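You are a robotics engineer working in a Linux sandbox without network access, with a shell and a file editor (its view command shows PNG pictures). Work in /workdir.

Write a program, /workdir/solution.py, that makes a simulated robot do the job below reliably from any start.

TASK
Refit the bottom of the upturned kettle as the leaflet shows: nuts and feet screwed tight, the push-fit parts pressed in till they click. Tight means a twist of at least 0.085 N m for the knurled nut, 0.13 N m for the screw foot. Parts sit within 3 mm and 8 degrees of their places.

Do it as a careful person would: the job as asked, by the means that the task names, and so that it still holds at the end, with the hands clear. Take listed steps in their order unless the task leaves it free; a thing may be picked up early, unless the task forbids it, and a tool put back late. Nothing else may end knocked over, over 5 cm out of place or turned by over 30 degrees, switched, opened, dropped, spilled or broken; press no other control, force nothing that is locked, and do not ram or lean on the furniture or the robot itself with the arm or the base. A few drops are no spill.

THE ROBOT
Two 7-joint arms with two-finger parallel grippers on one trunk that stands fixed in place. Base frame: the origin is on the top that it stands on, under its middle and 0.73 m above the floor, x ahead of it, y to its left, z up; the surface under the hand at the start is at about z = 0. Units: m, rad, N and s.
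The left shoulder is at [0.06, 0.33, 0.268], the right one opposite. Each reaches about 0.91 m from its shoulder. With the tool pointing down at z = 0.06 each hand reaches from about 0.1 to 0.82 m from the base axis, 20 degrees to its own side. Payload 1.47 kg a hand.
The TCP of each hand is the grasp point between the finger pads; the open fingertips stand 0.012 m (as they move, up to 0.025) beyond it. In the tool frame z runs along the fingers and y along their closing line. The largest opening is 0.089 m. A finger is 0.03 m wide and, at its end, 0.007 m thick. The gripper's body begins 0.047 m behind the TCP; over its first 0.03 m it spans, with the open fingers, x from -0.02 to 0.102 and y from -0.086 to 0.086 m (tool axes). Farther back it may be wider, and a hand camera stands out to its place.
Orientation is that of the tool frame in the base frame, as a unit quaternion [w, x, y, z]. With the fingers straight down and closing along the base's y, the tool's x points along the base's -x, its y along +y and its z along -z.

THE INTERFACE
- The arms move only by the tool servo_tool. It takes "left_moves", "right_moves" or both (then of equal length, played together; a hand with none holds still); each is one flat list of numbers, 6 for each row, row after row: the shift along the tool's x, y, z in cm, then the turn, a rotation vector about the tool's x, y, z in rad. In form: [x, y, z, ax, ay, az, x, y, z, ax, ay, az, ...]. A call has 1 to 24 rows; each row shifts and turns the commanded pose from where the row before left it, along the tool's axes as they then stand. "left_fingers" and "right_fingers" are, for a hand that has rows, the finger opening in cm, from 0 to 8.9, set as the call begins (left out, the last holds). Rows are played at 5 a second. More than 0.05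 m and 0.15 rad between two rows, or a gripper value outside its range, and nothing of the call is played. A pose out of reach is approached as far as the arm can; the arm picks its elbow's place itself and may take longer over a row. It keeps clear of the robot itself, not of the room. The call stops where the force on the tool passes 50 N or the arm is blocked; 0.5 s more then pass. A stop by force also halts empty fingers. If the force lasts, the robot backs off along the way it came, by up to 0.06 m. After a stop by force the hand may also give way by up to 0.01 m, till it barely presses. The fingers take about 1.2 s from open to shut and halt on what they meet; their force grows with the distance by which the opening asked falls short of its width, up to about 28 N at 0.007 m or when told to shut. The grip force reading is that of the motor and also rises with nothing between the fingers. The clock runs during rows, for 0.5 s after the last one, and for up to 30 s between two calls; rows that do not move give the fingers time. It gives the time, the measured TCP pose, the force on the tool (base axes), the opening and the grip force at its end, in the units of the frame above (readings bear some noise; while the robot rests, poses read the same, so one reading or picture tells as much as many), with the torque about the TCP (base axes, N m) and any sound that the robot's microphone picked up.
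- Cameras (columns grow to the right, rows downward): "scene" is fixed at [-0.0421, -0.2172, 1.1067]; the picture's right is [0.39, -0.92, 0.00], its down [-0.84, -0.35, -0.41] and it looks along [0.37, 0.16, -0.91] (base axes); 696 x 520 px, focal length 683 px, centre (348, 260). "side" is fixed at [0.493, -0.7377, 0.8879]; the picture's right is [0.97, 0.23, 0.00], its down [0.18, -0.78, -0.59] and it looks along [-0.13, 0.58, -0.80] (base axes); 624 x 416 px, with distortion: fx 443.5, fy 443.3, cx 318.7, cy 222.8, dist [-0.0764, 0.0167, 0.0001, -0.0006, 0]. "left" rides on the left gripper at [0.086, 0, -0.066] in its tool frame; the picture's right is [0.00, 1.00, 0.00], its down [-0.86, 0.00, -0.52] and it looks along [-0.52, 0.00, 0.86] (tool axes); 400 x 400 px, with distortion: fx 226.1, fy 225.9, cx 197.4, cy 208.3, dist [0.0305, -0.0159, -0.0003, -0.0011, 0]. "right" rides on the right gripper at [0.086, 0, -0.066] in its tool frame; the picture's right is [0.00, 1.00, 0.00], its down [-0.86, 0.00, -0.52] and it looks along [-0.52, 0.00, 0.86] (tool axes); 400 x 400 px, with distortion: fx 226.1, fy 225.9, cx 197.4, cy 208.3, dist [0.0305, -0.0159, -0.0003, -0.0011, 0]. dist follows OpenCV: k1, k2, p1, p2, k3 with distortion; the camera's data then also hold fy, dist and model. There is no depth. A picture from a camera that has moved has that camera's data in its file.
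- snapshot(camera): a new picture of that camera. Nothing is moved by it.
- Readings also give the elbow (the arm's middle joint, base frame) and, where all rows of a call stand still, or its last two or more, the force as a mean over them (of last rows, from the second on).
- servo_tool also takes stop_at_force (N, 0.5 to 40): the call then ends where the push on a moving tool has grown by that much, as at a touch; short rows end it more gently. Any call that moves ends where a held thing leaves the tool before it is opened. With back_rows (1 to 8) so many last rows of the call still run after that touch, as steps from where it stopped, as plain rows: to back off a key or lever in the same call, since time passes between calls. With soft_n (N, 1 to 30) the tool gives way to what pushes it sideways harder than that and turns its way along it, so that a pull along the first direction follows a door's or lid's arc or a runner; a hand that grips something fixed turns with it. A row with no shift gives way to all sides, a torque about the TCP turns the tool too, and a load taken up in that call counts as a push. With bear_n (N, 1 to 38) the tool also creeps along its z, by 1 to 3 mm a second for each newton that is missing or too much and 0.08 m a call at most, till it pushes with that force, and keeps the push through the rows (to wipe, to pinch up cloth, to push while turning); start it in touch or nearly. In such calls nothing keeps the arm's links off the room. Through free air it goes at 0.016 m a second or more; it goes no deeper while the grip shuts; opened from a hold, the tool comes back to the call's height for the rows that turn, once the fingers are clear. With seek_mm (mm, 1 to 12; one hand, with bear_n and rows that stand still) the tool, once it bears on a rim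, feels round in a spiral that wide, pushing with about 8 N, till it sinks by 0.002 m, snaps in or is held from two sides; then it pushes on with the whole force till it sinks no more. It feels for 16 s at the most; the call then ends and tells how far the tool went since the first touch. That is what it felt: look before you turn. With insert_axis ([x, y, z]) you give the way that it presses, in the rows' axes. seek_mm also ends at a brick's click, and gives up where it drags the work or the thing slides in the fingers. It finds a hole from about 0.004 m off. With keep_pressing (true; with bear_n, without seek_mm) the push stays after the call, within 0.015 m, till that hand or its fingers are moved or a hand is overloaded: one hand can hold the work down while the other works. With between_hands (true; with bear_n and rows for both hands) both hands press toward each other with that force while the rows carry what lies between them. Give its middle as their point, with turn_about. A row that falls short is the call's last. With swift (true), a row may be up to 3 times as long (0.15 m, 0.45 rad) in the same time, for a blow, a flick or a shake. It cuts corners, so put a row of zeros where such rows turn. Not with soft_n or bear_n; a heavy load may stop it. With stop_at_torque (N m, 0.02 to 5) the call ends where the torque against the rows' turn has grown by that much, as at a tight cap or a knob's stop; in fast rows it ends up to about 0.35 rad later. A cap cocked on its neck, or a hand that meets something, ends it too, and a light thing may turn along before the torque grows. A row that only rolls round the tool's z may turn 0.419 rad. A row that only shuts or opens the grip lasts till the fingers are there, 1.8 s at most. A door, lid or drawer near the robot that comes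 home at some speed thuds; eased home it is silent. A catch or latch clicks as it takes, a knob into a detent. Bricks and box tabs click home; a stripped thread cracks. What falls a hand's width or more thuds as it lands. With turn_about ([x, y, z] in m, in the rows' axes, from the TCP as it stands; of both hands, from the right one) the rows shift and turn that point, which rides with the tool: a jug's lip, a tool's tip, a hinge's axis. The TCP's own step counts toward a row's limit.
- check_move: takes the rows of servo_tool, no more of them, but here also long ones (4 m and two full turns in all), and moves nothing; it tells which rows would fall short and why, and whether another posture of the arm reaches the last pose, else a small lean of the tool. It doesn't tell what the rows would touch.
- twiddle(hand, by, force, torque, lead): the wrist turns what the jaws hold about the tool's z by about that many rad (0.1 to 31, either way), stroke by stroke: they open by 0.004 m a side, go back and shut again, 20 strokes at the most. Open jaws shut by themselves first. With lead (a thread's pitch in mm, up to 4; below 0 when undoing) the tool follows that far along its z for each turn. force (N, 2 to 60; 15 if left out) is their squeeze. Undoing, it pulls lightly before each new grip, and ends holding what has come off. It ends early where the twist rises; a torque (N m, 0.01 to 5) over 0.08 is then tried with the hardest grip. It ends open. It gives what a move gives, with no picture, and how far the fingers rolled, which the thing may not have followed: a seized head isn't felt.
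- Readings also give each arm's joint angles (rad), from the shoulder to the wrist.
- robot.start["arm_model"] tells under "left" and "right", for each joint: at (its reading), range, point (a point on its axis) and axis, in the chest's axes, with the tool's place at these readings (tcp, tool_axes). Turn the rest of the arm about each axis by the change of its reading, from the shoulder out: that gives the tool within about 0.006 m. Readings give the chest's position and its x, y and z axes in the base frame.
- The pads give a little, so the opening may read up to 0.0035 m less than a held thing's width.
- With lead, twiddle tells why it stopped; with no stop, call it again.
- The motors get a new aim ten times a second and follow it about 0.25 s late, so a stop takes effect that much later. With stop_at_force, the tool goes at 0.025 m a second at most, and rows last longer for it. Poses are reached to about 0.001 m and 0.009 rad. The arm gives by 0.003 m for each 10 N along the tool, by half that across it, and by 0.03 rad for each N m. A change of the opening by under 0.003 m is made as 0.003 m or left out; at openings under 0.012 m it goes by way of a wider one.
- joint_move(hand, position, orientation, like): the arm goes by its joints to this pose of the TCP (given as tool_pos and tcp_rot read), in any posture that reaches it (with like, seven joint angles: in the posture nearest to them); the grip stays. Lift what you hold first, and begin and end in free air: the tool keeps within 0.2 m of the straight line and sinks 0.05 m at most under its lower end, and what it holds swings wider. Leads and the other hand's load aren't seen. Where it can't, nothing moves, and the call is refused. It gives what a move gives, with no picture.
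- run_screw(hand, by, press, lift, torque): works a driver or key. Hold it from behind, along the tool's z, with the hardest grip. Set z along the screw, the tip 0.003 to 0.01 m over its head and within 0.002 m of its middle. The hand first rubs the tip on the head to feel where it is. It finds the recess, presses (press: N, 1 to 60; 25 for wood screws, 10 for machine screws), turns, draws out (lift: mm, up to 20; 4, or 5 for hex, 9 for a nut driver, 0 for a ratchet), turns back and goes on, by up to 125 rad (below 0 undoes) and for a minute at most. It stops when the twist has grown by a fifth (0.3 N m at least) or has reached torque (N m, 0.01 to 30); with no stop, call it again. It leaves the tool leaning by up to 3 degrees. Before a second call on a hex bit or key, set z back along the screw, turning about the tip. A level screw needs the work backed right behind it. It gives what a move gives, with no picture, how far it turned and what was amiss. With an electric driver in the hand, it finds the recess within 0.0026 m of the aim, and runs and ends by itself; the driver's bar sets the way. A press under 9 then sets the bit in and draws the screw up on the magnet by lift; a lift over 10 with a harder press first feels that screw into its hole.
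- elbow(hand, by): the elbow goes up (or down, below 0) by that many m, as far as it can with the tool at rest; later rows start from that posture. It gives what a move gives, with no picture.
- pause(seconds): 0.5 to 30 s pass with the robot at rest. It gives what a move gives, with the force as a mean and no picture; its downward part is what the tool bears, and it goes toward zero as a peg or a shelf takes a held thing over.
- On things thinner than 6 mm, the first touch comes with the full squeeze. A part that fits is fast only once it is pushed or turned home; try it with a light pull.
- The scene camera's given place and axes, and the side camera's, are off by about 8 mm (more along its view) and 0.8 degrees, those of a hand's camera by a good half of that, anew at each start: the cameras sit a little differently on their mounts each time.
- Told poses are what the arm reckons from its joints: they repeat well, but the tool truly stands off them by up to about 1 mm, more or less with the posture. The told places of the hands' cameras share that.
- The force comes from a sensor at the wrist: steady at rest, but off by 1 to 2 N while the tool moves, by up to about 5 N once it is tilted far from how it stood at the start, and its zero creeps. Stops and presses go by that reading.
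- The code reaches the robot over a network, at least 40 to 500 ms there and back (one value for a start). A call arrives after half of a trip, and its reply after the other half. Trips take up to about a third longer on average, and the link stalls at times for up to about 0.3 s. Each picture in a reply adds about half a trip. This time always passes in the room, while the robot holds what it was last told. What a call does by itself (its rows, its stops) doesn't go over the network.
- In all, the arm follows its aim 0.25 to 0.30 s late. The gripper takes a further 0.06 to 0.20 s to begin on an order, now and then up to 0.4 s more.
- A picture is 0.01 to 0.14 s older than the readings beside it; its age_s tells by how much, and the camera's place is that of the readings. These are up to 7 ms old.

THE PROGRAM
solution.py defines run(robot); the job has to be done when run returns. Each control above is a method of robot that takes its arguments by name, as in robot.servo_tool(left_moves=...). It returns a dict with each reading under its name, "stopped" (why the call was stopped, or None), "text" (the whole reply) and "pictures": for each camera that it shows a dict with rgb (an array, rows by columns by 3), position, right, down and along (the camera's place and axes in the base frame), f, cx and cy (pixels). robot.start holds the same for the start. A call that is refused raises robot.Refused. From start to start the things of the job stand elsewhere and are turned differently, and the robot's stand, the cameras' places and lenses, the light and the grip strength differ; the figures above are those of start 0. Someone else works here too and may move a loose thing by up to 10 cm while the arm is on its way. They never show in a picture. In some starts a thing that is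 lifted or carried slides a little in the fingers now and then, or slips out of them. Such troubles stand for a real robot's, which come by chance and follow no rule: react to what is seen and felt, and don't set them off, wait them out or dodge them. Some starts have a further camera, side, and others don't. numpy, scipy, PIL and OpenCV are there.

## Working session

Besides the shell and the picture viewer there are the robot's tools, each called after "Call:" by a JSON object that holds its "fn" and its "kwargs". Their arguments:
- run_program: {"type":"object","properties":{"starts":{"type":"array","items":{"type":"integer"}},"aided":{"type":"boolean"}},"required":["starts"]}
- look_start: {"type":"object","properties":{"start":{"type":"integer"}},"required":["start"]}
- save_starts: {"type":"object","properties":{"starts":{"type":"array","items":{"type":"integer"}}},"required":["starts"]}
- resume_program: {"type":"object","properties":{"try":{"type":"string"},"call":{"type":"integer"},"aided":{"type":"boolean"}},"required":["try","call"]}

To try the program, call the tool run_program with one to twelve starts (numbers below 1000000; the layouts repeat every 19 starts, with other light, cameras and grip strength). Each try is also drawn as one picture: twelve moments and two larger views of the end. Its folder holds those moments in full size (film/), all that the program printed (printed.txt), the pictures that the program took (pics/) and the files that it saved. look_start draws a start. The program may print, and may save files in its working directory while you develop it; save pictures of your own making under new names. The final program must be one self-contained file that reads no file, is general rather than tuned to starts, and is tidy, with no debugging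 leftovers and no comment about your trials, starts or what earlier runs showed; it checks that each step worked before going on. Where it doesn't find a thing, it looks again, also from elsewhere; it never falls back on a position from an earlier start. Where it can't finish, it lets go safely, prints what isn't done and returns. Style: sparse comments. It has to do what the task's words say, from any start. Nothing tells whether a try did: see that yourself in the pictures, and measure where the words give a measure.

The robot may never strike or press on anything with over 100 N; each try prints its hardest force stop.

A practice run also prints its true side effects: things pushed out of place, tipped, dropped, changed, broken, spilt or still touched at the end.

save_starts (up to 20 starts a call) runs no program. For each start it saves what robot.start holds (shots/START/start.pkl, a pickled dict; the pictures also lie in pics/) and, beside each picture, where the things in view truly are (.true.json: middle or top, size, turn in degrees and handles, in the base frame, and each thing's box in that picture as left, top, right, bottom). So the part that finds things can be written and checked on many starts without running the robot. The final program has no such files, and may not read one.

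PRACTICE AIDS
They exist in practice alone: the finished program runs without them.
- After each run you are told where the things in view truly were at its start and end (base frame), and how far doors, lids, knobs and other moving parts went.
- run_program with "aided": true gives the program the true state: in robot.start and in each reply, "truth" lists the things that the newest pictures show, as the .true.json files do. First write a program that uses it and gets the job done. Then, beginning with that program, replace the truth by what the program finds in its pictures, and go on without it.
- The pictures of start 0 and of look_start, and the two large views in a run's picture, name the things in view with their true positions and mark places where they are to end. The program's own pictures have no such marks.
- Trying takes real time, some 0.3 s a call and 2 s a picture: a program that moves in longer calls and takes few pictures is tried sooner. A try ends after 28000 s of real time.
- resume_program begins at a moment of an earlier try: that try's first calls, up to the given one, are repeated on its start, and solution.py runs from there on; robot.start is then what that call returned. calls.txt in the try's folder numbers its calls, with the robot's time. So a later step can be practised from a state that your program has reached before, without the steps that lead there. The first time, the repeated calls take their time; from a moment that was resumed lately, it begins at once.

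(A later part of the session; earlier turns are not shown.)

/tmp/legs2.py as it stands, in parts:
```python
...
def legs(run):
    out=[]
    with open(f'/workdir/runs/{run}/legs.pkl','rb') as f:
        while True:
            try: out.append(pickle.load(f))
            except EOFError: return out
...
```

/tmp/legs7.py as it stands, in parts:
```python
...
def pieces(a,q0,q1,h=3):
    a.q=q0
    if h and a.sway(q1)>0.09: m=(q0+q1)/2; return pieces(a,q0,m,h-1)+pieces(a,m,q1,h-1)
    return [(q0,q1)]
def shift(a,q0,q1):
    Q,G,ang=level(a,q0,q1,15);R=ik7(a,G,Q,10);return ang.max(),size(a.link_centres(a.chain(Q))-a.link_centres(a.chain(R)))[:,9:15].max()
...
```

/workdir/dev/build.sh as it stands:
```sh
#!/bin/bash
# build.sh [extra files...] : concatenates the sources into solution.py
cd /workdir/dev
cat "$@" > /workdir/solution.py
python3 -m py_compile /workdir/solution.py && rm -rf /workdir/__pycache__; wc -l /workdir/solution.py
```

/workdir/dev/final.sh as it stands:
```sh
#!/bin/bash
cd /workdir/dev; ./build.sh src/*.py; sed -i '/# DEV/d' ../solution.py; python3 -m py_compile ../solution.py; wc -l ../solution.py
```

```bash
cd /workdir && cat >> /tmp/legs7.py <<'E'
for s in (204,205,223,224,242,261):
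    run=f'083_start{s}';C={int(l.split()[1]):l for l in open(f'runs/{run}/calls_dev.txt')}
    for l in legs(run):
        if l['n']<12 or not l['ok'] or l['halvings']<2 or float(C[l['call']].split(' g ')[1].split()[0])<5: continue
        a=b.arms[l['hand']=='right']
        for p in pieces(a,l['q0'],l['like']):
            if shift(a,*p)[1]>0.018: print(s,l['call'],np.round(shift(a,*p),3),*p)
E
python3 /tmp/legs7.py | tail -8; dev/final.sh; grep -n "note(\|DEV\|truth\|open(" solution.py; diff dev/final_v3.py solution.py; python3 -m pyflakes solution.py 2>&1 | head
```

```text
204 362 [0.081 0.018] [ 1.368  0.396 -0.4    2.053 -0.291  0.757 -1.316] [1.06  0.485 0.    1.672 0.037 1.332 0.087]
205 1014 [0.083 0.02 ] [-0.38   0.278  0.698  2.529  0.649  1.215 -2.698] [ 0.084  0.042  0.4    2.202  0.334  1.337 -1.765]
223 188 [0.065 0.093] [ 1.26   0.988 -0.335  1.454 -1.323 -0.782  1.023] [ 1.236  0.822 -0.168  1.447 -1.     0.126  0.497]
223 392 [0.085 0.019] [-0.744  0.621  0.36   1.831  0.393  1.473 -2.569] [-0.541  0.368  0.248  1.605  0.189  1.561 -1.688]
224 975 [0.084 0.02 ] [-0.361  0.295  0.693  2.512  0.634  1.218 -2.686] [ 0.096  0.051  0.397  2.193  0.327  1.339 -1.756]
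242 344 [0.08  0.018] [ 1.276  0.305 -0.305  2.023 -0.333  0.867 -1.325] [1.066 0.563 0.    1.671 0.039 1.257 0.083]
261 344 [0.081 0.021] [ 1.37   0.394 -0.401  2.054 -0.29   0.757 -1.311] [1.062 0.818 0.    1.166 0.036 1.506 0.102]
261 369 [0.089 0.028] [ 1.84   0.161 -0.796  2.581 -0.819  1.11   2.632] [ 1.394  0.043 -0.681  2.153 -0.43   1.295  1.457]
2572 /workdir/solution.py
2529 ../solution.py
245a246,251
>     def sway(self, q):
>         """How far the tool's tilt strays from the shortest way while the joints turn evenly to a posture."""
>         up = self.tool(np.linspace(self.q, q, 9))[:, 2, :3]
>         direct = np.linspace(up[0], up[-1], 9)
>         return size(up - direct / size(direct)[:, None]).max()
> 
417c423,430
<     def swing(self, arm, q, pose, halvings=2):
---
>     def swing(self, arm, q, pose, halvings=3):
>         """A joint move. With a load it tilts the tool by the shortest way, so only short legs keep to the planned path."""
>         def in_halves():
>             middle = (arm.q + q) / 2
>             return halvings and self.swing(arm, middle, arm.tool(middle[None])[0], halvings - 1) and self.swing(arm, q, pose, halvings - 1)
> 
>         if halvings and arm.held and arm.sway(q) > 0.09:
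>             return in_halves()
422,423c435
<             middle = (arm.q + q) / 2
<             return halvings and self.swing(arm, middle, arm.tool(middle[None])[0], halvings - 1) and self.swing(arm, q, pose, halvings - 1)
---
>             return in_halves()
python3.13: No module named pyflakes
```

```bash
cd /workdir && sed -n '/^class Fitter/,$p' solution.py | head -330
```

```text
class Fitter(Handler):
    def __init__(self, robot):
        super().__init__(robot)
        self.last_place = self.gauge = self.plan = None
        self.zero = np.zeros(3)
        self.twists = []

    def height(self, arm, goal):
        return arm.pose[2, 3] - goal[2, 3]

    def inward(self, arm):
        way = (arm.base - arm.pose[:3, 3]) * (1, 1, 0)
        return way / size(way)

    def press(self, arm, most, done=lambda: False, stride=9):
        """Pushes straight down in steps, making up for the arm's sideways give."""
        start, leaned = arm.pose[:3, 3].copy(), (arm.force - self.zero)[2]
        for _ in range(16):
            force = arm.force - self.zero
            if done() or force[2] > most - 2:
                break
            more = min(stride, most - force[2])
            aside = self.inward(arm) * (force[2] + more - leaned) * 0.06 * MM + (force * 0.12 * MM + 0.3 * (start - arm.pose[:3, 3])) * (1, 1, 0)
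            leaned = force[2] + more
            self.nudge(arm, aside - UP * more * 0.4 * MM)

    def ease(self, arm):
        for _ in range(6):
            force = arm.force - self.zero
            if force[2] < 3:
                break
            self.nudge(arm, (UP * force[2] * 0.4 - self.inward(arm) * force[2] * 0.07 + force * (0.12, 0.12, 0)) * MM)

    def come_over(self, arm, pose):
        self.slide(arm, pose, rest=1)
        self.settle(arm, pose)
        self.call("pause", seconds=0.5)
        self.zero = arm.force

    def touch_down(self, arm, goal, force=4):
        self.slide(arm, moved(goal, -UP * 0.003), step=0.003, stop_at_force=force)

    def check_slide(self, arm, step, views):
        """Allows for how far the held part has slid along the pads since it was gripped."""
        held, slides = arm.held, np.arange(-6, 8.1, 0.25) * MM
        scores = [[edge_score([view], held.kind.body, view.tool @ at(z=z) @ held.shown) for z in slides] for view in views]
        slid = slides[np.prod(np.add(scores, 0.001) * (1 - 18 * np.abs(slides)), 0).argmax()]
        if held.kind is COVER:
            free = np.vstack([np.eye(6)[:3], np.c_[np.zeros((2, 3)), arm.pose[:3, 1:3].T]])
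            guess = arm.pose @ at(z=max(slid, 0)) @ held.shown @ at(*COVER.middle)
            pose, agree, _ = refine(views, centred(COVER), guess, free, reaches=(2, 1.5, 1.5, 1.2))
            held.pose = inv(arm.pose) @ (pose if agree > 0.4 else guess) @ at(*-COVER.middle)
        elif slid > 0.0014:
            held.pose = at(z=slid - 0.0006) @ held.pose
        if abs(slid) > 0.003 and step.finish in ("lay", "screw"):
            raise Trouble("the %s has slid in the fingers" % step.kind.name)

    def seat_plan(self, arm, step, held):
        plans = self.seat_plans([arm], step, Grasp(inv(held.pose), held.width))
        if not plans:
            raise Trouble("no way to the seat of the %s" % step.kind.name)
        return min(plans, key=lambda plan: plan.cost)

    def insert(self, arm, step):
        held = arm.held
        plan = self.seat_plan(arm, step, held)
        seat, self.plan = inv(self.kettle) @ plan.goal @ held.pose, plan
        self.go(arm, plan.hover, plan.posture)
        self.check_hold(arm)
        views = [self.look(arm)]
        if step.kind is not COVER:
            self.track_kettle(views[0])
            self.slide(arm, moved(self.kettle @ seat @ inv(held.pose), UP * (step.meets + 0.012)))
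            views.append(self.look(arm))
            self.track_kettle(views[1], 0.002)
            self.check_hold(arm)
        self.check_slide(arm, step, views)
        goal = self.kettle @ seat @ inv(held.pose)
        self.clicks = 0
        self.come_over(arm, moved(goal, UP * (step.meets + 0.004)))
        self.check_hold(arm)
        self.enter(arm, step, goal)
        getattr(self, step.finish)(arm, step, goal)
        self.slide(arm, moved(arm.pose, UP * (plan.hover[2, 3] - arm.pose[2, 3])))

    def enter(self, arm, step, goal):
        """Lowers the part till it stops, and feels for its guide where it stops too high."""
        limit = (step.meets + step.sinks) / 2 if step.finish != "work_on" else step.meets - 0.002
        self.touch_down(arm, goal, 1.5 if step.kind is SEAL else 4)
        if step.kind is SEAL:
            return
        for reach, most in (0, 10), (2, 16), (3, 19), (4, 19):
            if reach:
                self.ease(arm)
                self.play(arm, np.zeros((3, 6)), bear_n=6, seek_mm=reach)
                self.check_hold(arm)
            if step.kind in SNUG and self.height(arm, goal) < step.meets + 0.001:
                self.twist_down(arm, goal, limit, range(7, most + 1, 3))
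            elif not reach:
                self.press(arm, 5, lambda: self.height(arm, goal) < limit)
            if size((arm.pose - goal)[:2, 3]) > 0.0065 or step.pitch and self.height(arm, goal) < step.sinks - 0.003:
                break
            if self.height(arm, goal) < limit or self.clicks:
                return
            if reach and step.finish == "click":  # it may be in its socket, hanging low in the fingers
                self.press(arm, 31, lambda: self.clicks)
                break
        if not self.clicks and self.draws_off(arm, step.meets):
            raise Trouble("the %s does not go onto its seat" % step.kind.name)

    def wiggle(self, arm, down, turn=0.1):
        self.play(arm, [(0, 0, 25 * down, 0, 0, way * turn) for way in (1, -1, -1, 1)])

    def twist_down(self, arm, goal, height, forces, turn=0.1):
        """Works a snug round part down to a height."""
        for most in forces:
            if self.height(arm, goal) < height or self.clicks:
                return
            self.press(arm, most)
            if self.height(arm, goal) > height and not self.clicks:
                self.wiggle(arm, 0.0007, turn)

    def let_go(self, arm, play=0.006):
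        self.ease(arm)
        self.fingers(arm, arm.held.width + play)
        arm.hold(None)

    def draws_off(self, arm, height):
        """Draws the held part off its guide. The kettle is light, so a part that sticks is set back instead."""
        self.ease(arm)
        low = arm.pose
        for rise in np.arange(0.004, height + 0.01, 0.005):
            self.slide(arm, moved(low, UP * rise), step=0.002, rest=3)
            if (arm.force - self.zero)[2] < -2:
                self.slide(arm, low, step=0.002)
                return False
        return True

    def take_back(self, arm, step, fault):
        if self.draws_off(arm, step.meets):
            raise Trouble("the %s %s" % (step.kind.name, fault))
        self.let_go(arm)
        raise Lost("the %s %s, and sticks" % (step.kind.name, fault))

    def regrip(self, arm, step, held, height):
        """Takes hold again of a part that stands so high over its seat; returns the tool's pose at the seat."""
        self.slide(arm, moved(arm.pose, UP * 0.03))
        self.fingers(arm, held.width + 0.007)
        plan = self.seat_plan(arm, step, held)
        self.go(arm, plan.hover, plan.posture)
        grip = moved(plan.goal, UP * max(height, 0))
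        if self.slide(arm, grip, step=0.005, stop_at_force=5)["stopped"] and apart(arm.pose, grip) > 0.002:
            raise Lost("the %s stands askew" % step.kind.name)
        self.come_over(arm, grip)
        self.fingers(arm, 0)
        arm.hold(held)
        self.check_hold(arm)
        return plan.goal

    def lay(self, arm, step, goal):
        """A part that seems too high and sticks may only hang low in the fingers, so its top is felt."""
        self.press(arm, 7)
        held, high = arm.held, self.height(arm, goal) > 0.002
        if high and self.draws_off(arm, step.meets):
            raise Trouble("the %s stays too high" % step.kind.name)
        self.let_go(arm)
        if high:
            left = self.push_top(arm, self.reach_top(arm, step, 0.007 * (step.kind is SPACER)), step.meets, 8)
            if left > 0.0015:
                self.regrip(arm, step, held, left)
                self.take_back(arm, step, "stays too high")

    def work_on(self, arm, step, goal):
        """The pipe may catch on the heater beside it, and is then tried further inward.
        Under a harder push the pads may slide, so its top is felt afterwards."""
        held, inward = arm.held, (self.kettle - goal)[:3, 3] * (1, 1, 0)
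        for _ in range(3):
            for shift, most in (0, 9), (0.7, 12), (1.2, 15), (1.6, 18):
                if shift:
                    self.ease(arm)
                    self.wiggle(arm, -0.002)
                    self.settle(arm, moved(goal, UP * self.height(arm, goal) + inward / size(inward) * shift * MM))
                self.twist_down(arm, goal, 0.0015, range(6, most + 1, 3))
                if self.height(arm, goal) < 0.0015:
                    self.press(arm, 22)
                    break
            self.let_go(arm)
            left = 0 if most < 15 else self.push_top(arm, self.reach_top(arm, step, 0), step.meets, 6)
            if abs(left) < 0.0018:
                return
            goal = self.regrip(arm, step, held, left)
        self.take_back(arm, step, "stays too high")

    def click(self, arm, step, goal):
        held = arm.held
        self.press(arm, 33, lambda: self.clicks or self.height(arm, goal) < -0.003)
        self.let_go(arm, 0.003 if self.height(arm, goal) < -0.002 else 0.006)
        for most in 40, 44:
            if not self.clicks:
                left = self.push_top(arm, self.reach_top(arm, step, 0), step.meets, most, lambda: self.clicks)
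        if not self.clicks:
            self.twist_down(arm, self.regrip(arm, step, held, left), -0.002, range(8, 30, 4), 0.1 * (step.kind in SNUG))
            if not self.clicks:
                self.take_back(arm, step, "does not click")
            self.let_go(arm)

    def reach_top(self, arm, step, opening, yaws=ROUND, rise=0.0):
        """Brings the fingertips over a part; returns the pose in which they would rest on it once it is seated."""
        top = step.kind.body[0, 6] if step.kind is SWITCH_ARM else step.kind.extent[2]
        spot = self.kettle @ step.seat @ at(*step.kind.pinches[0][0][0, :2], top + rise + fingertip(opening))
        self.slide(arm, moved(arm.pose, UP * (spot[2, 3] + 0.034 - arm.pose[2, 3])))
        plan = min(self.plans([arm], [spot @ at(yaw=yaw) @ DOWN for yaw in yaws], opening), key=lambda plan: plan.cost, default=None)
        if plan is None:
            raise Lost("no room to press on the %s" % step.kind.name)
        local = inv(self.kettle) @ plan.goal
        self.tried.append(plan)
        self.fingers(arm, opening)
        self.go(arm, plan.hover, plan.posture)
        self.track_kettle(self.look(arm))
        return self.kettle @ local

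    def push_top(self, arm, goal, height, most, done=lambda: False):
        """Presses with the fingertips on a part that stands about so high over its seat; returns how high it ends."""
        self.come_over(arm, moved(goal, UP * (height + 0.005)))
        self.touch_down(arm, goal, 3)
        self.press(arm, most, done)
        left = self.height(arm, goal)
        self.ease(arm)
        return left

    def slip_over(self, arm, step, goal):
        """The seal is oval in the grip and rounds out on the coupler's top."""
        for opening in 0.024, 0.028, 0.032, 0.038:
            self.fingers(arm, opening)
        arm.hold(None)
        self.push_seal(arm, step)
        self.slide(arm, moved(arm.pose, UP * 0.05))
        self.check_seal(self.look(arm), step)

    def perch(self, view, step):
        """The pose of the seal's middle as it perches on the coupler."""
        body, free, seat = centred(SEAL), np.eye(6), self.kettle @ step.seat
        coupler = [(seat, COUPLER)]
        level = [(sunk, 0, 0) for sunk in (0, 0.004, 0.008, 0.012)]
        leaning = [(0.011 * tilt, yaw, tilt) for yaw in ROUND[::2] for tilt in (0.22, 0.45)]
        guesses = [seat @ at(z=step.meets + SEAL.middle[2] - sunk, yaw=yaw) @ spin(y=tilt) for sunk, yaw, tilt in level + leaning]
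        steps = grid(free, (0.004, 0.001), (0.004, 0.001), (0.002, 0.001))
        poses = sorted([search([view], body, guess, steps, coupler) for guess in guesses], key=lambda T: -edge_score([view], body, T, coupler))
        fits = [refine([view], body, pose, free[[0, 1, 3, 4]], coupler, reaches=(2, 1.5, 1.5, 1.2)) for pose in poses[:10]]
        pose, agree, _ = max(fits, key=lambda fit: fit[1] + edge_score([view], body, fit[0], coupler))
        return pose if agree > 0.55 else guesses[0]

    def level_seal(self, arm, step, perch):
        """A push would wedge a seal that leans far. The coupler keeps it round, so it is gripped and turned level."""
        axis = perch[:3, 2]
        yaws = np.arctan2(axis[1], axis[0]) - heading(self.kettle) + np.array([75, 90, 105, -75, -90, -105]) * DEG
        level = self.reach_top(arm, step, 0.039, yaws, step.meets - SEAL.extent[2])
        middle = carry(self.kettle @ step.seat, UP * (step.meets + SEAL.middle[2] - 0.002))
        grip = frame(perch[:3, 3], np.cross(UP, axis) / size(axis[:2]) * np.arccos(axis[2])) @ at(*-middle) @ level
        self.come_over(arm, moved(level, UP * 0.03))
        self.come_over(arm, moved(grip, axis * 0.016))
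        self.slide(arm, grip, step=0.003, stop_at_force=5)
        self.fingers(arm, 0.022)
        self.slide(arm, level @ inv(grip) @ arm.pose, turn=0.05, rest=1)
        self.wiggle(arm, 0.0005, 0.2)
        self.fingers(arm, 0.038)

    def rubber(self, view):
        """Evidence whose votes are for the seal's colour over the kettle; the fitted parts may hide it or look like it."""
        evidence = Evidence(view, ~view.shadow(view.screens, 2))
        parts, pilot = (view.shadow([(self.kettle @ step.seat, step.kind.pinches[0][0]) for step in self.fitted if step.kind in kinds])
                        for kinds in (KINDS, [PILOT]))
        shows = (evidence.votes["rubber"] > 0.06) & view.shadow([(self.kettle, shape(disc(147, -12, 35)))])
        evidence.votes["rubber"] = np.float32(np.where(shows, 1 - 0.9 * pilot, 0.7 * parts - 1) * evidence.clear)
        return evidence

    def check_seal(self, view, step):
        """Tells whether a ring shows round the coupler. If not, the hand looks round, and fetches a seal that has fallen off."""
        seat = self.kettle @ step.seat
        seal = Thing(SEAL, moved(seat, UP * step.meets), 1)
        seal.evidence = [self.rubber(view)]
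        for height in np.arange(0.008, step.meets + 0.008, 0.002):
            ring = carry(seat, np.c_[0.0135 * np.cos(ROUND), 0.0135 * np.sin(ROUND), np.full(len(ROUND), height)])
            ring = ring[view.sees(ring, [(seat, COUPLER)])]
            if (sample(seal.evidence[0].votes["rubber"], view.project(ring)) > 0).sum() > 0.62 * len(ring):
                return True
        for _ in range(3):
            view = self.look(self.look_round(seal))
            self.track_kettle(view)
            seal.evidence.append(self.rubber(view))
        seal.pose, self.last_place = self.fallen_seal(seal.evidence), seal.middle
        if seal.pose is not None:
            if size((seal.middle - seat[:3, 3])[:2]) < 0.009:
                return False
            self.fetch_seal(view.arm, seal)
        raise Trouble("the seal fell off the coupler")

    def fallen_seal(self, evidences):
        """The pose on the kettle that best covers the seal's colour in all the pictures, if there is one."""
        cells = carry(self.kettle, np.mgrid[-64:65:4, -64:65:4, 4:50:4].reshape(3, -1).T * MM)
        near = np.min([sample(cv2.GaussianBlur(np.maximum(one.votes["rubber"], 0), (0, 0), 12), one.view.project(cells)) for one in evidences], 0)
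        if near.max() < 0.15:
            return None
        poses = np.array([at(*cells[near.argmax()], yaw) @ spin(x=tilt) for yaw in ROUND for tilt in ROUND[:7]])
        for spread in 0.75 ** np.arange(10):
            votes = [[one.rate(SEAL, *stamp)[0, 0] for stamp in one.stamps(SEAL, poses @ at(*-SEAL.middle))] for one in evidences]
            best = poses[np.argsort(-np.sum(votes, 0))[:8]]
            poses = np.vstack([best] + [stepped(pose, self.random.normal(0, spread, (20, 6)) * np.repeat((0.004, 0.25), 3)) for pose in best])
        x, y, z = best[0, :3, 2] * np.sign(best[0, 2, 2])
        return at(*best[0, :3, 3], np.arctan2(x, -y)) @ spin(x=np.arccos(min(z, 1))) @ at(*-SEAL.middle)

    def fetch_seal(self, arm, seal):
        grasps = [grasp for grasp in ring_grasps(seal.pose) if self.fine_gap((seal.pose @ grasp.pose)[None], grasp.width - 0.003)[0] > MM]
        plan = self.best_grasp(seal, grasps, [arm])
        if plan is None:
            raise Lost("the seal has fallen where the fingers do not fit")
        self.fingers(arm, plan.opening)
        self.go(arm, plan.hover, plan.posture)
        self.come_over(arm, moved(plan.goal, plan.way * 0.025))
        self.slide(arm, plan.goal, step=0.005, stop_at_force=4)
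        self.fingers(arm, plan.tag.width - 0.01)
        held = Thing(SEAL, inv(arm.pose) @ seal.pose, 1)
        held.width = plan.tag.width
        arm.hold(held)
        if not self.draws_off(arm, 0.005):
            self.let_go(arm)
            raise Lost("the seal is wedged beside the coupler")
        self.slide(arm, plan.hover)

    def over_seal(self, arm, step, opening):
```

```bash
cd /workdir && cp solution.py dev/final_v4.py && rm -rf __pycache__
```

```text
(no output)
```

Call:
{"fn": "run_program", "kwargs": {"starts": [215,216,217,218,219,220,221,222,225,226,227,228]}}

```text
start 215: the program ran to its end; ended at 2178 s after 1264 calls; force stops 1, the hardest at 50 N; side effects: none; picture: runs/084_start215/film.png
truly, at the start (base frame, m): thermal cut-out middle [0.192, 0.22, 0.007], turned -143.0 degrees; kettle control middle [0.528, 0.249, 0.015], turned 102.0 degrees; ceramic spacer middle [0.272, -0.109, 0.007], turned 6.0 degrees; ceramic spacer middle [0.51, 0.11, 0.007], turned 155.0 degrees; steam pipe middle [0.448, 0.221, 0.013], turned 33.0 degrees; coupler seal middle [0.347, -0.137, 0.006], turned 173.0 degrees; bottom cover middle [0.472, -0.375, 0.022], turned -154.0 degrees; knurled nut middle [0.472, 0.134, 0.006], turned -18.0 degrees; knurled nut middle [0.283, 0.174, 0.006], turned 18.0 degrees; red link middle [0.503, 0.348, 0.006], turned -15.0 degrees; blue link middle [0.321, -0.047, 0.006], turned -103.0 degrees; pilot light middle [0.213, 0.058, 0.006], turned 21.0 degrees; switch arm middle [0.576, 0.15, 0.005], turned -82.0 degrees; switch paddle middle [0.22, -0.197, 0.006], turned -80.0 degrees; screw foot middle [0.261, -0.265, 0.007], turned 20.0 degrees; screw foot middle [0.296, -0.165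, 0.007], turned 150.0 degrees
truly, at the end (base frame, m): kettle control middle [0.455, -0.068, 0.182], turned 90.0 degrees; ceramic spacer middle [0.489, -0.069, 0.161], turned 111.0 degrees; steam pipe middle [0.433, -0.099, 0.167], turned 5.0 degrees; coupler seal middle [0.455, -0.068, 0.177], turned 6.0 degrees; bottom cover middle [0.454, -0.068, 0.177], turned -90.0 degrees; red link middle [0.439, -0.039, 0.166], turned 90.0 degrees; blue link middle [0.469, -0.039, 0.166], turned -89.0 degrees; pilot light middle [0.476, -0.1, 0.166], turned -138.0 degrees; switch arm middle [0.454, -0.133, 0.167], turned -90.0 degrees; switch paddle middle [0.455, -0.159, 0.179], turned -179.0 degrees; screw foot middle [0.454, -0.008, 0.197], turned 47.0 degrees; screw foot middle [0.507, -0.099, 0.197], turned 160.0 degrees; screw foot middle [0.402, -0.099, 0.197], turned 10.0 degrees; vent cap middle [0.427, -0.102, 0.193], turned -59.0 degrees
Tightened to (N m): knurled nut 0.15, knurled nut 0.16, screw foot 0.26, screw foot 0.26, screw foot 0.24
All parts are fitted.

start 216: the program ran to its end; ended at 2294 s after 1424 calls; force stops 0; side effects: none; picture: runs/084_start216/film.png
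truly, at the start (base frame, m): thermal cut-out middle [0.218, -0.105, 0.007], turned -83.0 degrees; kettle control middle [0.442, 0.149, 0.015], turned -2.0 degrees; ceramic spacer middle [0.264, -0.045, 0.007], turned -54.0 degrees; ceramic spacer middle [0.528, -0.053, 0.007], turned 164.0 degrees; steam pipe middle [0.446, 0.005, 0.013], turned -120.0 degrees; coupler seal middle [0.551, -0.232, 0.006], turned -76.0 degrees; bottom cover middle [0.473, -0.342, 0.022], turned 91.0 degrees; knurled nut middle [0.195, 0.218, 0.006], turned 67.0 degrees; knurled nut middle [0.096, -0.033, 0.006], turned 19.0 degrees; red link middle [0.368, -0.002, 0.006], turned 165.0 degrees; blue link middle [0.285, -0.274, 0.006], turned -175.0 degrees; pilot light middle [0.328, 0.155, 0.01], turned 17.0 degrees; switch arm middle [0.145, -0.187, 0.005], turned 100.0 degrees; switch paddle middle [0.541, -0.001, 0.006], turned 107.0 degrees; screw foot middle [0.232, -0.295, 0.007], turned -68.0 degrees; screw foot middle [0.226, -0.001, 0.007], turned 40.0 degrees
truly, at the end (base frame, m): thermal cut-out middle [0.406, -0.12, 0.161], turned -60.0 degrees; kettle control middle [0.406, -0.119, 0.182], turned -89.0 degrees; steam pipe middle [0.384, -0.15, 0.167], turned 165.0 degrees; bottom cover middle [0.406, -0.119, 0.177], turned -90.0 degrees; knurled nut middle [0.441, -0.119, 0.177], turned 72.0 degrees; knurled nut middle [0.371, -0.12, 0.177], turned 15.0 degrees; red link middle [0.391, -0.09, 0.166], turned -90.0 degrees; blue link middle [0.421, -0.089, 0.166], turned -90.0 degrees; pilot light middle [0.427, -0.151, 0.166], turned -122.0 degrees; switch arm middle [0.406, -0.183, 0.167], turned -90.0 degrees; switch paddle middle [0.406, -0.209, 0.179],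 turned 0.0 degrees; screw foot middle [0.405, -0.058, 0.197], turned -44.0 degrees; screw foot middle [0.353, -0.15, 0.197], turned 33.0 degrees; screw foot middle [0.459, -0.15, 0.197], turned 179.0 degrees; vent cap middle [0.378, -0.152, 0.193], turned -177.0 degrees
Setback: the switch paddle does not go onto its seat
Tightened to (N m): knurled nut 0.17, knurled nut 0.19, screw foot 0.26, screw foot 0.25, screw foot 0.24
All parts are fitted.

start 217: the program ran to its end; ended at 2511 s after 1420 calls; force stops 0; side effects: none; picture: runs/084_start217/film.png
truly, at the start (base frame, m): thermal cut-out middle [0.518, -0.183, 0.007], turned 144.0 degrees; kettle control middle [0.319, 0.27, 0.015], turned 55.0 degrees; ceramic spacer middle [0.373, -0.191, 0.007], turned 94.0 degrees; ceramic spacer middle [0.444, 0.04, 0.007], turned 47.0 degrees; steam pipe middle [0.407, 0.391, 0.013], turned -137.0 degrees; coupler seal middle [0.056, 0.06, 0.006], turned 138.0 degrees; bottom cover middle [0.293, -0.339, 0.022], turned -34.0 degrees; knurled nut middle [0.46, -0.07, 0.006], turned -93.0 degrees; knurled nut middle [0.506, 0.038, 0.006], turned -86.0 degrees; red link middle [0.496, -0.123, 0.006], turned 31.0 degrees; blue link middle [0.147, -0.046, 0.006], turned -71.0 degrees; pilot light middle [0.618, 0.126, 0.006], turned -45.0 degrees; switch arm middle [0.296, 0.167, 0.005], turned 81.0 degrees; switch paddle middle [0.505, 0.228, 0.006], turned 117.0 degrees; screw foot middle [0.17, -0.081, 0.007], turned -163.0 degrees; screw foot middle [0.047, -0.146, 0.007], turned -54.0 degrees
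truly, at the end (base frame, m): thermal cut-out middle [0.343, -0.018, 0.161], turned -171.0 degrees; kettle control middle [0.343, -0.017, 0.182], turned 45.0 degrees; ceramic spacer middle [0.319, 0.006, 0.161], turned 125.0 degrees; ceramic spacer middle [0.368, -0.043, 0.161], turned 67.0 degrees; steam pipe middle [0.307, -0.025, 0.167], turned 162.0 degrees; coupler seal middle [0.344, -0.017, 0.177], turned -30.0 degrees; bottom cover middle [0.343, -0.018, 0.177], turned -136.0 degrees; knurled nut middle [0.368, -0.043, 0.177], turned 94.0 degrees; knurled nut middle [0.319, 0.007, 0.177], turned -72.0 degrees; red link middle [0.354, 0.014, 0.166], turned -136.0 degrees; blue link middle [0.376, -0.008, 0.166], turned -135.0 degrees; pilot light middle [0.336, -0.055, 0.166], turned -94.0 degrees; switch arm middle [0.298, -0.063, 0.167], turned -136.0 degrees; switch paddle middle [0.279, -0.081, 0.179], turned 134.0 degrees; screw foot middle [0.387, 0.025, 0.197], turned -30.0 degrees; screw foot middle [0.359, -0.077, 0.197], turned -133.0 degrees
Tightened to (N m): knurled nut 0.17, knurled nut 0.18, screw foot 0.25, screw foot 0.26, screw foot 0.30
All parts are fitted.

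start 218: the program ran to its end; ended at 2295 s after 1262 calls; force stops 0; side effects: none; picture: runs/084_start218/film.png
truly, at the start (base frame, m): thermal cut-out middle [0.424, 0.182, 0.007], turned -10.0 degrees; kettle control middle [0.595, 0.003, 0.015], turned -96.0 degrees; ceramic spacer middle [0.47, 0.37, 0.007], turned 179.0 degrees; ceramic spacer middle [0.231, -0.066, 0.007], turned -81.0 degrees; steam pipe middle [0.281, 0.018, 0.013], turned 121.0 degrees; coupler seal middle [0.366, -0.195, 0.006], turned 9.0 degrees; bottom cover middle [0.491, -0.341, 0.022], turned 77.0 degrees; knurled nut middle [0.351, 0.38, 0.006], turned -56.0 degrees; knurled nut middle [0.495, 0.294, 0.006], turned -111.0 degrees; red link middle [0.423, 0.319, 0.006], turned 124.0 degrees; blue link middle [0.302, 0.344, 0.006], turned -34.0 degrees; pilot light middle [0.108, 0.2, 0.006], turned -90.0 degrees; switch arm middle [0.234, 0.125, 0.005], turned -87.0 degrees; switch paddle middle [0.172, -0.103, 0.006], turned -52.0 degrees; screw foot middle [0.551, -0.072, 0.007], turned 65.0 degrees; screw foot middle [0.151, -0.235, 0.007], turned 26.0 degrees
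truly, at the end (base frame, m): thermal cut-out middle [0.407, -0.019, 0.161], turned -39.0 degrees; kettle control middle [0.405, -0.02, 0.182], turned -90.0 degrees; ceramic spacer middle [0.441, -0.019, 0.161], turned 158.0 degrees; ceramic spacer middle [0.371, -0.019, 0.161], turned -68.0 degrees; steam pipe middle [0.385, -0.05, 0.167], turned 59.0 degrees; coupler seal middle [0.406, -0.02, 0.177], turned -14.0 degrees; bottom cover middle [0.406, -0.02, 0.177], turned -91.0 degrees; knurled nut middle [0.371, -0.019, 0.177], turned -136.0 degrees; knurled nut middle [0.441, -0.02, 0.177], turned -116.0 degrees; red link middle [0.391, 0.011, 0.166], turned 91.0 degrees; blue link middle [0.421, 0.01, 0.166], turned -90.0 degrees; pilot light middle [0.428, -0.051, 0.166], turned 6.0 degrees; switch arm middle [0.406, -0.084, 0.167], turned -90.0 degrees; switch paddle middle [0.406, -0.11, 0.179], turned 180.0 degrees; screw foot middle [0.459, -0.05, 0.197], turned 76.0 degrees; screw foot middle [0.353, -0.05, 0.197], turned 65.0 degrees
Tightened to (N m): knurled nut 0.15, knurled nut 0.15, screw foot 0.26, screw foot 0.25, screw foot 0.25
All parts are fitted.

start 219: the program ran to its end; ended at 1966 s after 1258 calls; force stops 0; side effects: none; picture: runs/084_start219/film.png
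truly, at the start (base frame, m): thermal cut-out middle [0.407, 0.191, 0.007], turned 53.0 degrees; kettle control middle [0.459, 0.259, 0.015], turned 9.0 degrees; ceramic spacer middle [0.435, 0.353, 0.007], turned -60.0 degrees; ceramic spacer middle [0.383, 0.296, 0.007], turned 120.0 degrees; steam pipe middle [0.27, 0.197, 0.013], turned -86.0 degrees; coupler seal middle [0.612, -0.025, 0.006], turned -147.0 degrees; bottom cover middle [0.413, -0.368, 0.022], turned -109.0 degrees; knurled nut middle [0.545, 0.319, 0.006], turned 152.0 degrees; knurled nut middle [0.517, 0.257, 0.006], turned 81.0 degrees; red link middle [0.502, 0.152, 0.006], turned 67.0 degrees; blue link middle [0.4, 0.401, 0.006], turned 2.0 degrees; pilot light middle [0.451, 0.141, 0.006], turned 140.0 degrees; switch arm middle [0.216, -0.027, 0.005], turned -12.0 degrees; switch paddle middle [0.171, 0.085, 0.006], turned 45.0 degrees; screw foot middle [0.415, -0.183, 0.007], turned 147.0 degrees; screw foot middle [0.64, 0.026, 0.007], turned -134.0 degrees
truly, at the end (base frame, m): thermal cut-out middle [0.457, 0.03, 0.161], turned 40.0 degrees; kettle control middle [0.457, 0.03, 0.182], turned -92.0 degrees; ceramic spacer middle [0.422, 0.031, 0.161], turned -98.0 degrees; ceramic spacer middle [0.491, 0.029, 0.161], turned 110.0 degrees; steam pipe middle [0.435, 0.0, 0.167], turned -100.0 degrees; coupler seal middle [0.458, 0.03, 0.177], turned 157.0 degrees; bottom cover middle [0.458, 0.03, 0.177], turned -91.0 degrees; knurled nut middle [0.422, 0.031, 0.177], turned 111.0 degrees; knurled nut middle [0.492, 0.029, 0.177], turned 56.0 degrees; red link middle [0.443, 0.06, 0.166], turned -90.0 degrees; blue link middle [0.473, 0.059, 0.166], turned -91.0 degrees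; pilot light middle [0.477, -0.002, 0.166], turned -3.0 degrees; switch arm middle [0.455, -0.034, 0.167], turned -90.0 degrees; switch paddle middle [0.455, -0.06, 0.179], turned -90.0 degrees; screw foot middle [0.403, 0.001, 0.197], turned 101.0 degrees; screw foot middle [0.509, -0.002, 0.197], turned -142.0 degrees
Tightened to (N m): knurled nut 0.18, knurled nut 0.18, screw foot 0.24, screw foot 0.32, screw foot 0.32
All parts are fitted.

start 220: the program ran to its end; ended at 1914 s after 1330 calls; force stops 0; side effects: none; picture: runs/084_start220/film.png
truly, at the start (base frame, m): thermal cut-out middle [0.492, 0.116, 0.007], turned -2.0 degrees; kettle control middle [0.539, 0.137, 0.015], turned -179.0 degrees; ceramic spacer middle [0.483, 0.315, 0.007], turned -151.0 degrees; ceramic spacer middle [0.27, -0.055, 0.007], turned 13.0 degrees; steam pipe middle [0.498, 0.055, 0.013], turned 0.0 degrees; coupler seal middle [0.304, -0.19, 0.006], turned 63.0 degrees; bottom cover middle [0.629, -0.313, 0.022], turned -117.0 degrees; knurled nut middle [0.326, 0.155, 0.006], turned 31.0 degrees; knurled nut middle [0.503, 0.257, 0.006], turned -43.0 degrees; red link middle [0.597, -0.049, 0.006], turned -156.0 degrees; blue link middle [0.312, 0.031, 0.006], turned -128.0 degrees; pilot light middle [0.393, 0.378, 0.006], turned 129.0 degrees; switch arm middle [0.415, -0.242, 0.005], turned 15.0 degrees; switch paddle middle [0.237, 0.029, 0.006], turned 86.0 degrees; screw foot middle [0.26, -0.101, 0.007], turned 85.0 degrees; screw foot middle [0.329, -0.367, 0.007], turned 62.0 degrees
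truly, at the end (base frame, m): thermal cut-out middle [0.455, -0.072, 0.161], turned -27.0 degrees; kettle control middle [0.455, -0.072, 0.182], turned 90.0 degrees; ceramic spacer middle [0.49, -0.072, 0.161], turned -61.0 degrees; coupler seal middle [0.455, -0.073, 0.177], turned 148.0 degrees; bottom cover middle [0.454, -0.072, 0.177], turned -91.0 degrees; knurled nut middle [0.49, -0.072, 0.177], turned -51.0 degrees; red link middle [0.44, -0.042, 0.166], turned 90.0 degrees; blue link middle [0.47, -0.042, 0.166], turned -91.0 degrees; pilot light middle [0.476, -0.103, 0.166], turned -8.0 degrees; switch arm middle [0.455, -0.136, 0.167], turned -91.0 degrees; switch paddle middle [0.454, -0.162, 0.179], turned -1.0 degrees; screw foot middle [0.508, -0.103, 0.197], turned 68.0 degrees; screw foot middle [0.402, -0.102, 0.197], turned 106.0 degrees; screw foot middle [0.456, -0.011, 0.197], turned 98.0 degrees; vent cap middle [0.426, -0.105, 0.193], turned -41.0 degrees
Setback: the fingers did not close on the blue link
Tightened to (N m): knurled nut 0.15, knurled nut 0.21, screw foot 0.31, screw foot 0.25, screw foot 0.22
All parts are fitted.

start 221: the program ran to its end; ended at 2146 s after 1374 calls; force stops 0; side effects: none; picture: runs/084_start221/film.png
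truly, at the start (base frame, m): thermal cut-out middle [0.315, -0.139, 0.007], turned -117.0 degrees; kettle control middle [0.508, 0.16, 0.015], turned 108.0 degrees; ceramic spacer middle [0.334, -0.197, 0.007], turned -112.0 degrees; ceramic spacer middle [0.655, -0.045, 0.007], turned -161.0 degrees; steam pipe middle [0.527, 0.226, 0.013], turned 148.0 degrees; coupler seal middle [0.506, -0.307, 0.006], turned -95.0 degrees; bottom cover middle [0.631, -0.155, 0.022], turned -92.0 degrees; knurled nut middle [0.474, 0.041, 0.006], turned -73.0 degrees; knurled nut middle [0.211, -0.055, 0.006], turned -60.0 degrees; red link middle [0.172, -0.184, 0.006], turned -133.0 degrees; blue link middle [0.273, 0.054, 0.006], turned -58.0 degrees; pilot light middle [0.384, 0.053, 0.006], turned -69.0 degrees; switch arm middle [0.435, 0.275, 0.005], turned -57.0 degrees; switch paddle middle [0.296, -0.233, 0.006], turned 171.0 degrees; screw foot middle [0.252, -0.316, 0.007], turned 10.0 degrees; screw foot middle [0.285, -0.03, 0.007], turned -112.0 degrees
truly, at the end (base frame, m): thermal cut-out middle [0.456, -0.069, 0.161], turned -96.0 degrees; kettle control middle [0.455, -0.068, 0.182], turned 90.0 degrees; ceramic spacer middle [0.421, -0.069, 0.161], turned -64.0 degrees; ceramic spacer middle [0.49, -0.069, 0.161], turned 173.0 degrees; steam pipe middle [0.434, -0.1, 0.167], turned 117.0 degrees; coupler seal middle [0.455, -0.068, 0.177], turned 20.0 degrees; bottom cover middle [0.456, -0.068, 0.177], turned -90.0 degrees; knurled nut middle [0.491, -0.069, 0.177], turned -78.0 degrees; red link middle [0.441, -0.039, 0.166], turned 90.0 degrees; blue link middle [0.471, -0.039, 0.166], turned -90.0 degrees; switch arm middle [0.455, -0.133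, 0.167], turned -91.0 degrees; switch paddle middle [0.455, -0.159, 0.179], turned -180.0 degrees; screw foot middle [0.508, -0.099, 0.197], turned 31.0 degrees; screw foot middle [0.403, -0.099, 0.197], turned -102.0 degrees; screw foot middle [0.456, -0.008, 0.197], turned 173.0 degrees; vent cap middle [0.428, -0.101, 0.193], turned 160.0 degrees
Setback: the fingers did not close on the thermal cut-out
Tightened to (N m): knurled nut 0.15, knurled nut 0.17, screw foot 0.27, screw foot 0.29, screw foot 0.22
All parts are fitted.

start 222: the program ran to its end; ended at 2367 s after 1543 calls; force stops 0; side effects: none; picture: runs/084_start222/film.png
truly, at the start (base frame, m): thermal cut-out middle [0.43, 0.288, 0.007], turned -137.0 degrees; kettle control middle [0.533, 0.173, 0.015], turned 103.0 degrees; ceramic spacer middle [0.671, -0.12, 0.007], turned -24.0 degrees; ceramic spacer middle [0.167, 0.035, 0.007], turned -172.0 degrees; steam pipe middle [0.159, 0.094, 0.013], turned -103.0 degrees; coupler seal middle [0.307, -0.163, 0.006], turned 180.0 degrees; bottom cover middle [0.539, -0.401, 0.022], turned 53.0 degrees; knurled nut middle [0.547, 0.038, 0.006], turned 89.0 degrees; knurled nut middle [0.493, 0.098, 0.006], turned 47.0 degrees; red link middle [0.442, 0.173, 0.006], turned -68.0 degrees; blue link middle [0.253, 0.221, 0.006], turned 128.0 degrees; pilot light middle [0.646, -0.056, 0.006], turned 71.0 degrees; switch arm middle [0.359, -0.233, 0.005], turned -24.0 degrees; switch paddle middle [0.462, 0.051, 0.006], turned 1.0 degrees; screw foot middle [0.125, -0.174, 0.007], turned 178.0 degrees; screw foot middle [0.185, -0.294, 0.007], turned 85.0 degrees
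truly, at the end (base frame, m): kettle control middle [0.456, -0.068, 0.182], turned 90.0 degrees; ceramic spacer middle [0.49, -0.069, 0.161], turned -9.0 degrees; ceramic spacer middle [0.421, -0.068, 0.161], turned 111.0 degrees; steam pipe middle [0.434, -0.099, 0.167], turned -146.0 degrees; coupler seal middle [0.456, -0.069, 0.177], turned -96.0 degrees; bottom cover middle [0.456, -0.069, 0.177], turned -90.0 degrees; knurled nut middle [0.42, -0.068, 0.177], turned 24.0 degrees; blue link middle [0.47, -0.038, 0.166], turned -91.0 degrees; pilot light middle [0.476, -0.1, 0.166], turned -61.0 degrees; switch arm middle [0.455, -0.132, 0.167], turned -91.0 degrees; switch paddle middle [0.454, -0.158, 0.179], turned 179.0 degrees; screw foot middle [0.508, -0.099, 0.197], turned 170.0 degrees; screw foot middle [0.402, -0.098, 0.197], turned 93.0 degrees; screw foot middle [0.456, -0.007, 0.197], turned 14.0 degrees; vent cap middle [0.427, -0.102, 0.193], turned 171.0 degrees
Setback: the thermal cut-out does not go onto its seat
Tightened to (N m): knurled nut 0.20, knurled nut 0.15, screw foot 0.29, screw foot 0.27, screw foot 0.23
All parts are fitted.

start 225: the program ran to its end; ended at 1889 s after 1190 calls; force stops 0; side effects: none; picture: runs/084_start225/film.png
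truly, at the start (base frame, m): thermal cut-out middle [0.633, -0.035, 0.007], turned -3.0 degrees; kettle control middle [0.51, 0.181, 0.015], turned 2.0 degrees; ceramic spacer middle [0.601, -0.204, 0.007], turned 136.0 degrees; ceramic spacer middle [0.337, 0.384, 0.007], turned 79.0 degrees; steam pipe middle [0.241, 0.124, 0.013], turned -115.0 degrees; coupler seal middle [0.204, -0.326, 0.006], turned -67.0 degrees; bottom cover middle [0.5, -0.36, 0.022], turned 19.0 degrees; knurled nut middle [0.586, 0.009, 0.006], turned 171.0 degrees; knurled nut middle [0.442, 0.187, 0.006], turned -133.0 degrees; red link middle [0.316, -0.137, 0.006], turned -67.0 degrees; blue link middle [0.177, 0.035, 0.006], turned 32.0 degrees; pilot light middle [0.215, -0.072, 0.006], turned 96.0 degrees; switch arm middle [0.524, 0.079, 0.005], turned 49.0 degrees; switch paddle middle [0.294, -0.08, 0.006], turned -143.0 degrees; screw foot middle [0.319, 0.036, 0.007], turned -34.0 degrees; screw foot middle [0.291, -0.039, 0.007], turned 7.0 degrees
truly, at the end (base frame, m): thermal cut-out middle [0.457, -0.07, 0.161], turned -6.0 degrees; kettle control middle [0.457, -0.069, 0.182], turned -90.0 degrees; ceramic spacer middle [0.422, -0.069, 0.161], turned 143.0 degrees; steam pipe middle [0.435, -0.1, 0.167], turned -160.0 degrees; coupler seal middle [0.457, -0.07, 0.177], turned -104.0 degrees; bottom cover middle [0.527, -0.107, 0.13], turned 61.0 degrees; knurled nut middle [0.421, -0.07, 0.177], turned 106.0 degrees; knurled nut middle [0.491, -0.07, 0.177], turned -124.0 degrees; red link middle [0.441, -0.04, 0.166], turned 91.0 degrees; blue link middle [0.471, -0.04, 0.166], turned 91.0 degrees; pilot light middle [0.478, -0.101, 0.166], turned 31.0 degrees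; switch arm middle [0.456, -0.134, 0.167], turned -90.0 degrees; switch paddle middle [0.294, -0.08, 0.006], turned -143.0 degrees; screw foot middle [0.319, 0.036, 0.007], turned -34.0 degrees; screw foot middle [0.291, -0.039, 0.007], turned 7.0 degrees; screw foot middle [0.353, -0.204, 0.007], turned -137.0 degrees
Setback: stopped (left hand): the held thing left the tool; the commanded pose is now the measured one
Setback: the switch arm slipped out
Setback: stopped (right hand): the held thing left the tool; the commanded pose is now the measured one
Setback: the bottom cover slipped out
Stopped: no bottom cover is to be seen
Tightened to (N m): knurled nut 0.17, knurled nut 0.21
Not done: bottom cover, screw foot, screw foot, screw foot, switch paddle, vent cap

start 226: the program ran to its end; ended at 2060 s after 1294 calls; force stops 0; side effects: none; picture: runs/084_start226/film.png
truly, at the start (base frame, m): thermal cut-out middle [0.334, 0.282, 0.007], turned 59.0 degrees; kettle control middle [0.48, 0.2, 0.015], turned -73.0 degrees; ceramic spacer middle [0.279, -0.011, 0.007], turned 40.0 degrees; ceramic spacer middle [0.37, 0.075, 0.007], turned -6.0 degrees; steam pipe middle [0.406, 0.111, 0.013], turned -140.0 degrees; coupler seal middle [0.186, 0.031, 0.006], turned -148.0 degrees; bottom cover middle [0.565, -0.362, 0.022], turned -110.0 degrees; knurled nut middle [0.234, 0.14, 0.006], turned -69.0 degrees; knurled nut middle [0.47, 0.04, 0.006], turned 95.0 degrees; red link middle [0.238, -0.055, 0.006], turned -29.0 degrees; blue link middle [0.33, 0.081, 0.011], turned -164.0 degrees; pilot light middle [0.524, -0.032, 0.006], turned 10.0 degrees; switch arm middle [0.241, 0.067, 0.005], turned -83.0 degrees; switch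 paddle middle [0.172, -0.33, 0.006], turned 84.0 degrees; screw foot middle [0.28, -0.323, 0.007], turned 15.0 degrees; screw foot middle [0.333, -0.378, 0.007], turned 116.0 degrees
truly, at the end (base frame, m): thermal cut-out middle [0.405, -0.12, 0.161], turned 46.0 degrees; kettle control middle [0.406, -0.12, 0.182], turned -90.0 degrees; steam pipe middle [0.385, -0.151, 0.167], turned -168.0 degrees; coupler seal middle [0.406, -0.12, 0.177], turned -110.0 degrees; bottom cover middle [0.406, -0.12, 0.177], turned -90.0 degrees; knurled nut middle [0.37, -0.12, 0.177], turned -105.0 degrees; red link middle [0.39, -0.09, 0.166], turned -90.0 degrees; blue link middle [0.42, -0.09, 0.166], turned -89.0 degrees; pilot light middle [0.426, -0.152, 0.166], turned -63.0 degrees; switch arm middle [0.405, -0.184, 0.167], turned -89.0 degrees; switch paddle middle [0.406, -0.21, 0.179], turned 180.0 degrees; screw foot middle [0.458, -0.151, 0.197], turned -11.0 degrees; screw foot middle [0.352, -0.151, 0.197], turned 156.0 degrees; screw foot middle [0.405, -0.059, 0.197], turned 90.0 degrees; vent cap middle [0.378, -0.153, 0.193], turned -102.0 degrees
Tightened to (N m): knurled nut 0.15, knurled nut 0.16, screw foot 0.26, screw foot 0.26, screw foot 0.21
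All parts are fitted.

start 227: the program ran to its end; ended at 2168 s after 1290 calls; force stops 0; side effects: none; picture: runs/084_start227/film.png
truly, at the start (base frame, m): thermal cut-out middle [0.406, 0.147, 0.007], turned 57.0 degrees; kettle control middle [0.392, 0.22, 0.015], turned -77.0 degrees; ceramic spacer middle [0.082, -0.04, 0.007], turned -26.0 degrees; ceramic spacer middle [0.446, 0.288, 0.007], turned 104.0 degrees; steam pipe middle [0.474, 0.234, 0.013], turned -63.0 degrees; coupler seal middle [0.148, -0.107, 0.006], turned 155.0 degrees; bottom cover middle [0.462, -0.34, 0.022], turned 4.0 degrees; knurled nut middle [0.203, 0.267, 0.006], turned 80.0 degrees; knurled nut middle [0.398, 0.069, 0.006], turned -70.0 degrees; red link middle [0.312, 0.291, 0.006], turned 41.0 degrees; blue link middle [0.271, 0.401, 0.006], turned -22.0 degrees; pilot light middle [0.22, 0.028, 0.006], turned 120.0 degrees; switch arm middle [0.508, -0.071, 0.005], turned -123.0 degrees; switch paddle middle [0.209, -0.171, 0.006], turned 30.0 degrees; screw foot middle [0.307, -0.416, 0.007], turned 1.0 degrees; screw foot middle [0.247, -0.264, 0.007], turned 55.0 degrees
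truly, at the end (base frame, m): thermal cut-out middle [0.356, -0.068, 0.161], turned 26.0 degrees; kettle control middle [0.356, -0.068, 0.182], turned -91.0 degrees; ceramic spacer middle [0.321, -0.068, 0.161], turned -68.0 degrees; ceramic spacer middle [0.39, -0.068, 0.161], turned 111.0 degrees; steam pipe middle [0.334, -0.099, 0.167], turned -110.0 degrees; coupler seal middle [0.356, -0.069, 0.177], turned 132.0 degrees; bottom cover middle [0.356, -0.069, 0.177], turned -91.0 degrees; knurled nut middle [0.391, -0.069, 0.177], turned 27.0 degrees; knurled nut middle [0.321, -0.068, 0.177], turned -76.0 degrees; red link middle [0.341, -0.038, 0.166], turned 89.0 degrees; blue link middle [0.371, -0.039, 0.166], turned 90.0 degrees; pilot light middle [0.376, -0.1, 0.166], turned -39.0 degrees; switch arm middle [0.355, -0.132, 0.167], turned -91.0 degrees; switch paddle middle [0.354, -0.158, 0.179], turned -1.0 degrees; screw foot middle [0.356, -0.007, 0.197], turned 37.0 degrees; screw foot middle [0.302, -0.098, 0.197], turned 17.0 degrees
Setback: stopped (right hand): the held thing left the tool; the commanded pose is now the measured one
Setback: the bottom cover slipped out
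Tightened to (N m): knurled nut 0.18, knurled nut 0.15, screw foot 0.26, screw foot 0.21, screw foot 0.26
All parts are fitted.

start 228: the program ran to its end; ended at 1886 s after 1238 calls; force stops 0; side effects: none; picture: runs/084_start228/film.png
truly, at the start (base frame, m): thermal cut-out middle [0.341, 0.034, 0.007], turned 96.0 degrees; kettle control middle [0.505, 0.136, 0.015], turned -36.0 degrees; ceramic spacer middle [0.23, 0.23, 0.007], turned 144.0 degrees; ceramic spacer middle [0.296, -0.007, 0.007], turned 106.0 degrees; steam pipe middle [0.4, 0.036, 0.013], turned -5.0 degrees; coupler seal middle [0.18, -0.408, 0.006], turned -16.0 degrees; bottom cover middle [0.434, -0.388, 0.022], turned 106.0 degrees; knurled nut middle [0.601, -0.087, 0.006], turned -82.0 degrees; knurled nut middle [0.229, 0.173, 0.006], turned 2.0 degrees; red link middle [0.459, 0.261, 0.006], turned 6.0 degrees; blue link middle [0.329, 0.298, 0.006], turned 57.0 degrees; pilot light middle [0.111, -0.103, 0.006], turned 177.0 degrees; switch arm middle [0.394, 0.155, 0.005], turned -126.0 degrees; switch paddle middle [0.14, 0.134, 0.006], turned 155.0 degrees; screw foot middle [0.442, 0.061, 0.007], turned 136.0 degrees; screw foot middle [0.546, -0.153, 0.007], turned -35.0 degrees
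truly, at the end (base frame, m): thermal cut-out middle [0.406, -0.12, 0.161], turned 96.0 degrees; kettle control middle [0.406, -0.119, 0.182], turned -91.0 degrees; ceramic spacer middle [0.371, -0.119, 0.161], turned 38.0 degrees; ceramic spacer middle [0.44, -0.12, 0.161], turned 80.0 degrees; steam pipe middle [0.384, -0.15, 0.167], turned -22.0 degrees; coupler seal middle [0.407, -0.119, 0.177], turned 86.0 degrees; bottom cover middle [0.406, -0.119, 0.177], turned -90.0 degrees; knurled nut middle [0.44, -0.12, 0.177], turned -33.0 degrees; red link middle [0.391, -0.089, 0.166], turned 90.0 degrees; blue link middle [0.421, -0.09, 0.166], turned -91.0 degrees; pilot light middle [0.426, -0.151, 0.167], turned 84.0 degrees; switch arm middle [0.404, -0.183, 0.167], turned -91.0 degrees; switch paddle middle [0.404, -0.209, 0.179], turned 88.0 degrees; screw foot middle [0.406, -0.058, 0.197], turned 114.0 degrees; screw foot middle [0.352, -0.149, 0.197], turned -56.0 degrees; screw foot middle [0.458, -0.151, 0.197], turned 33.0 degrees
Tightened to (N m): knurled nut 0.19, knurled nut 0.22, screw foot 0.24, screw foot 0.28, screw foot 0.25
All parts are fitted.
```

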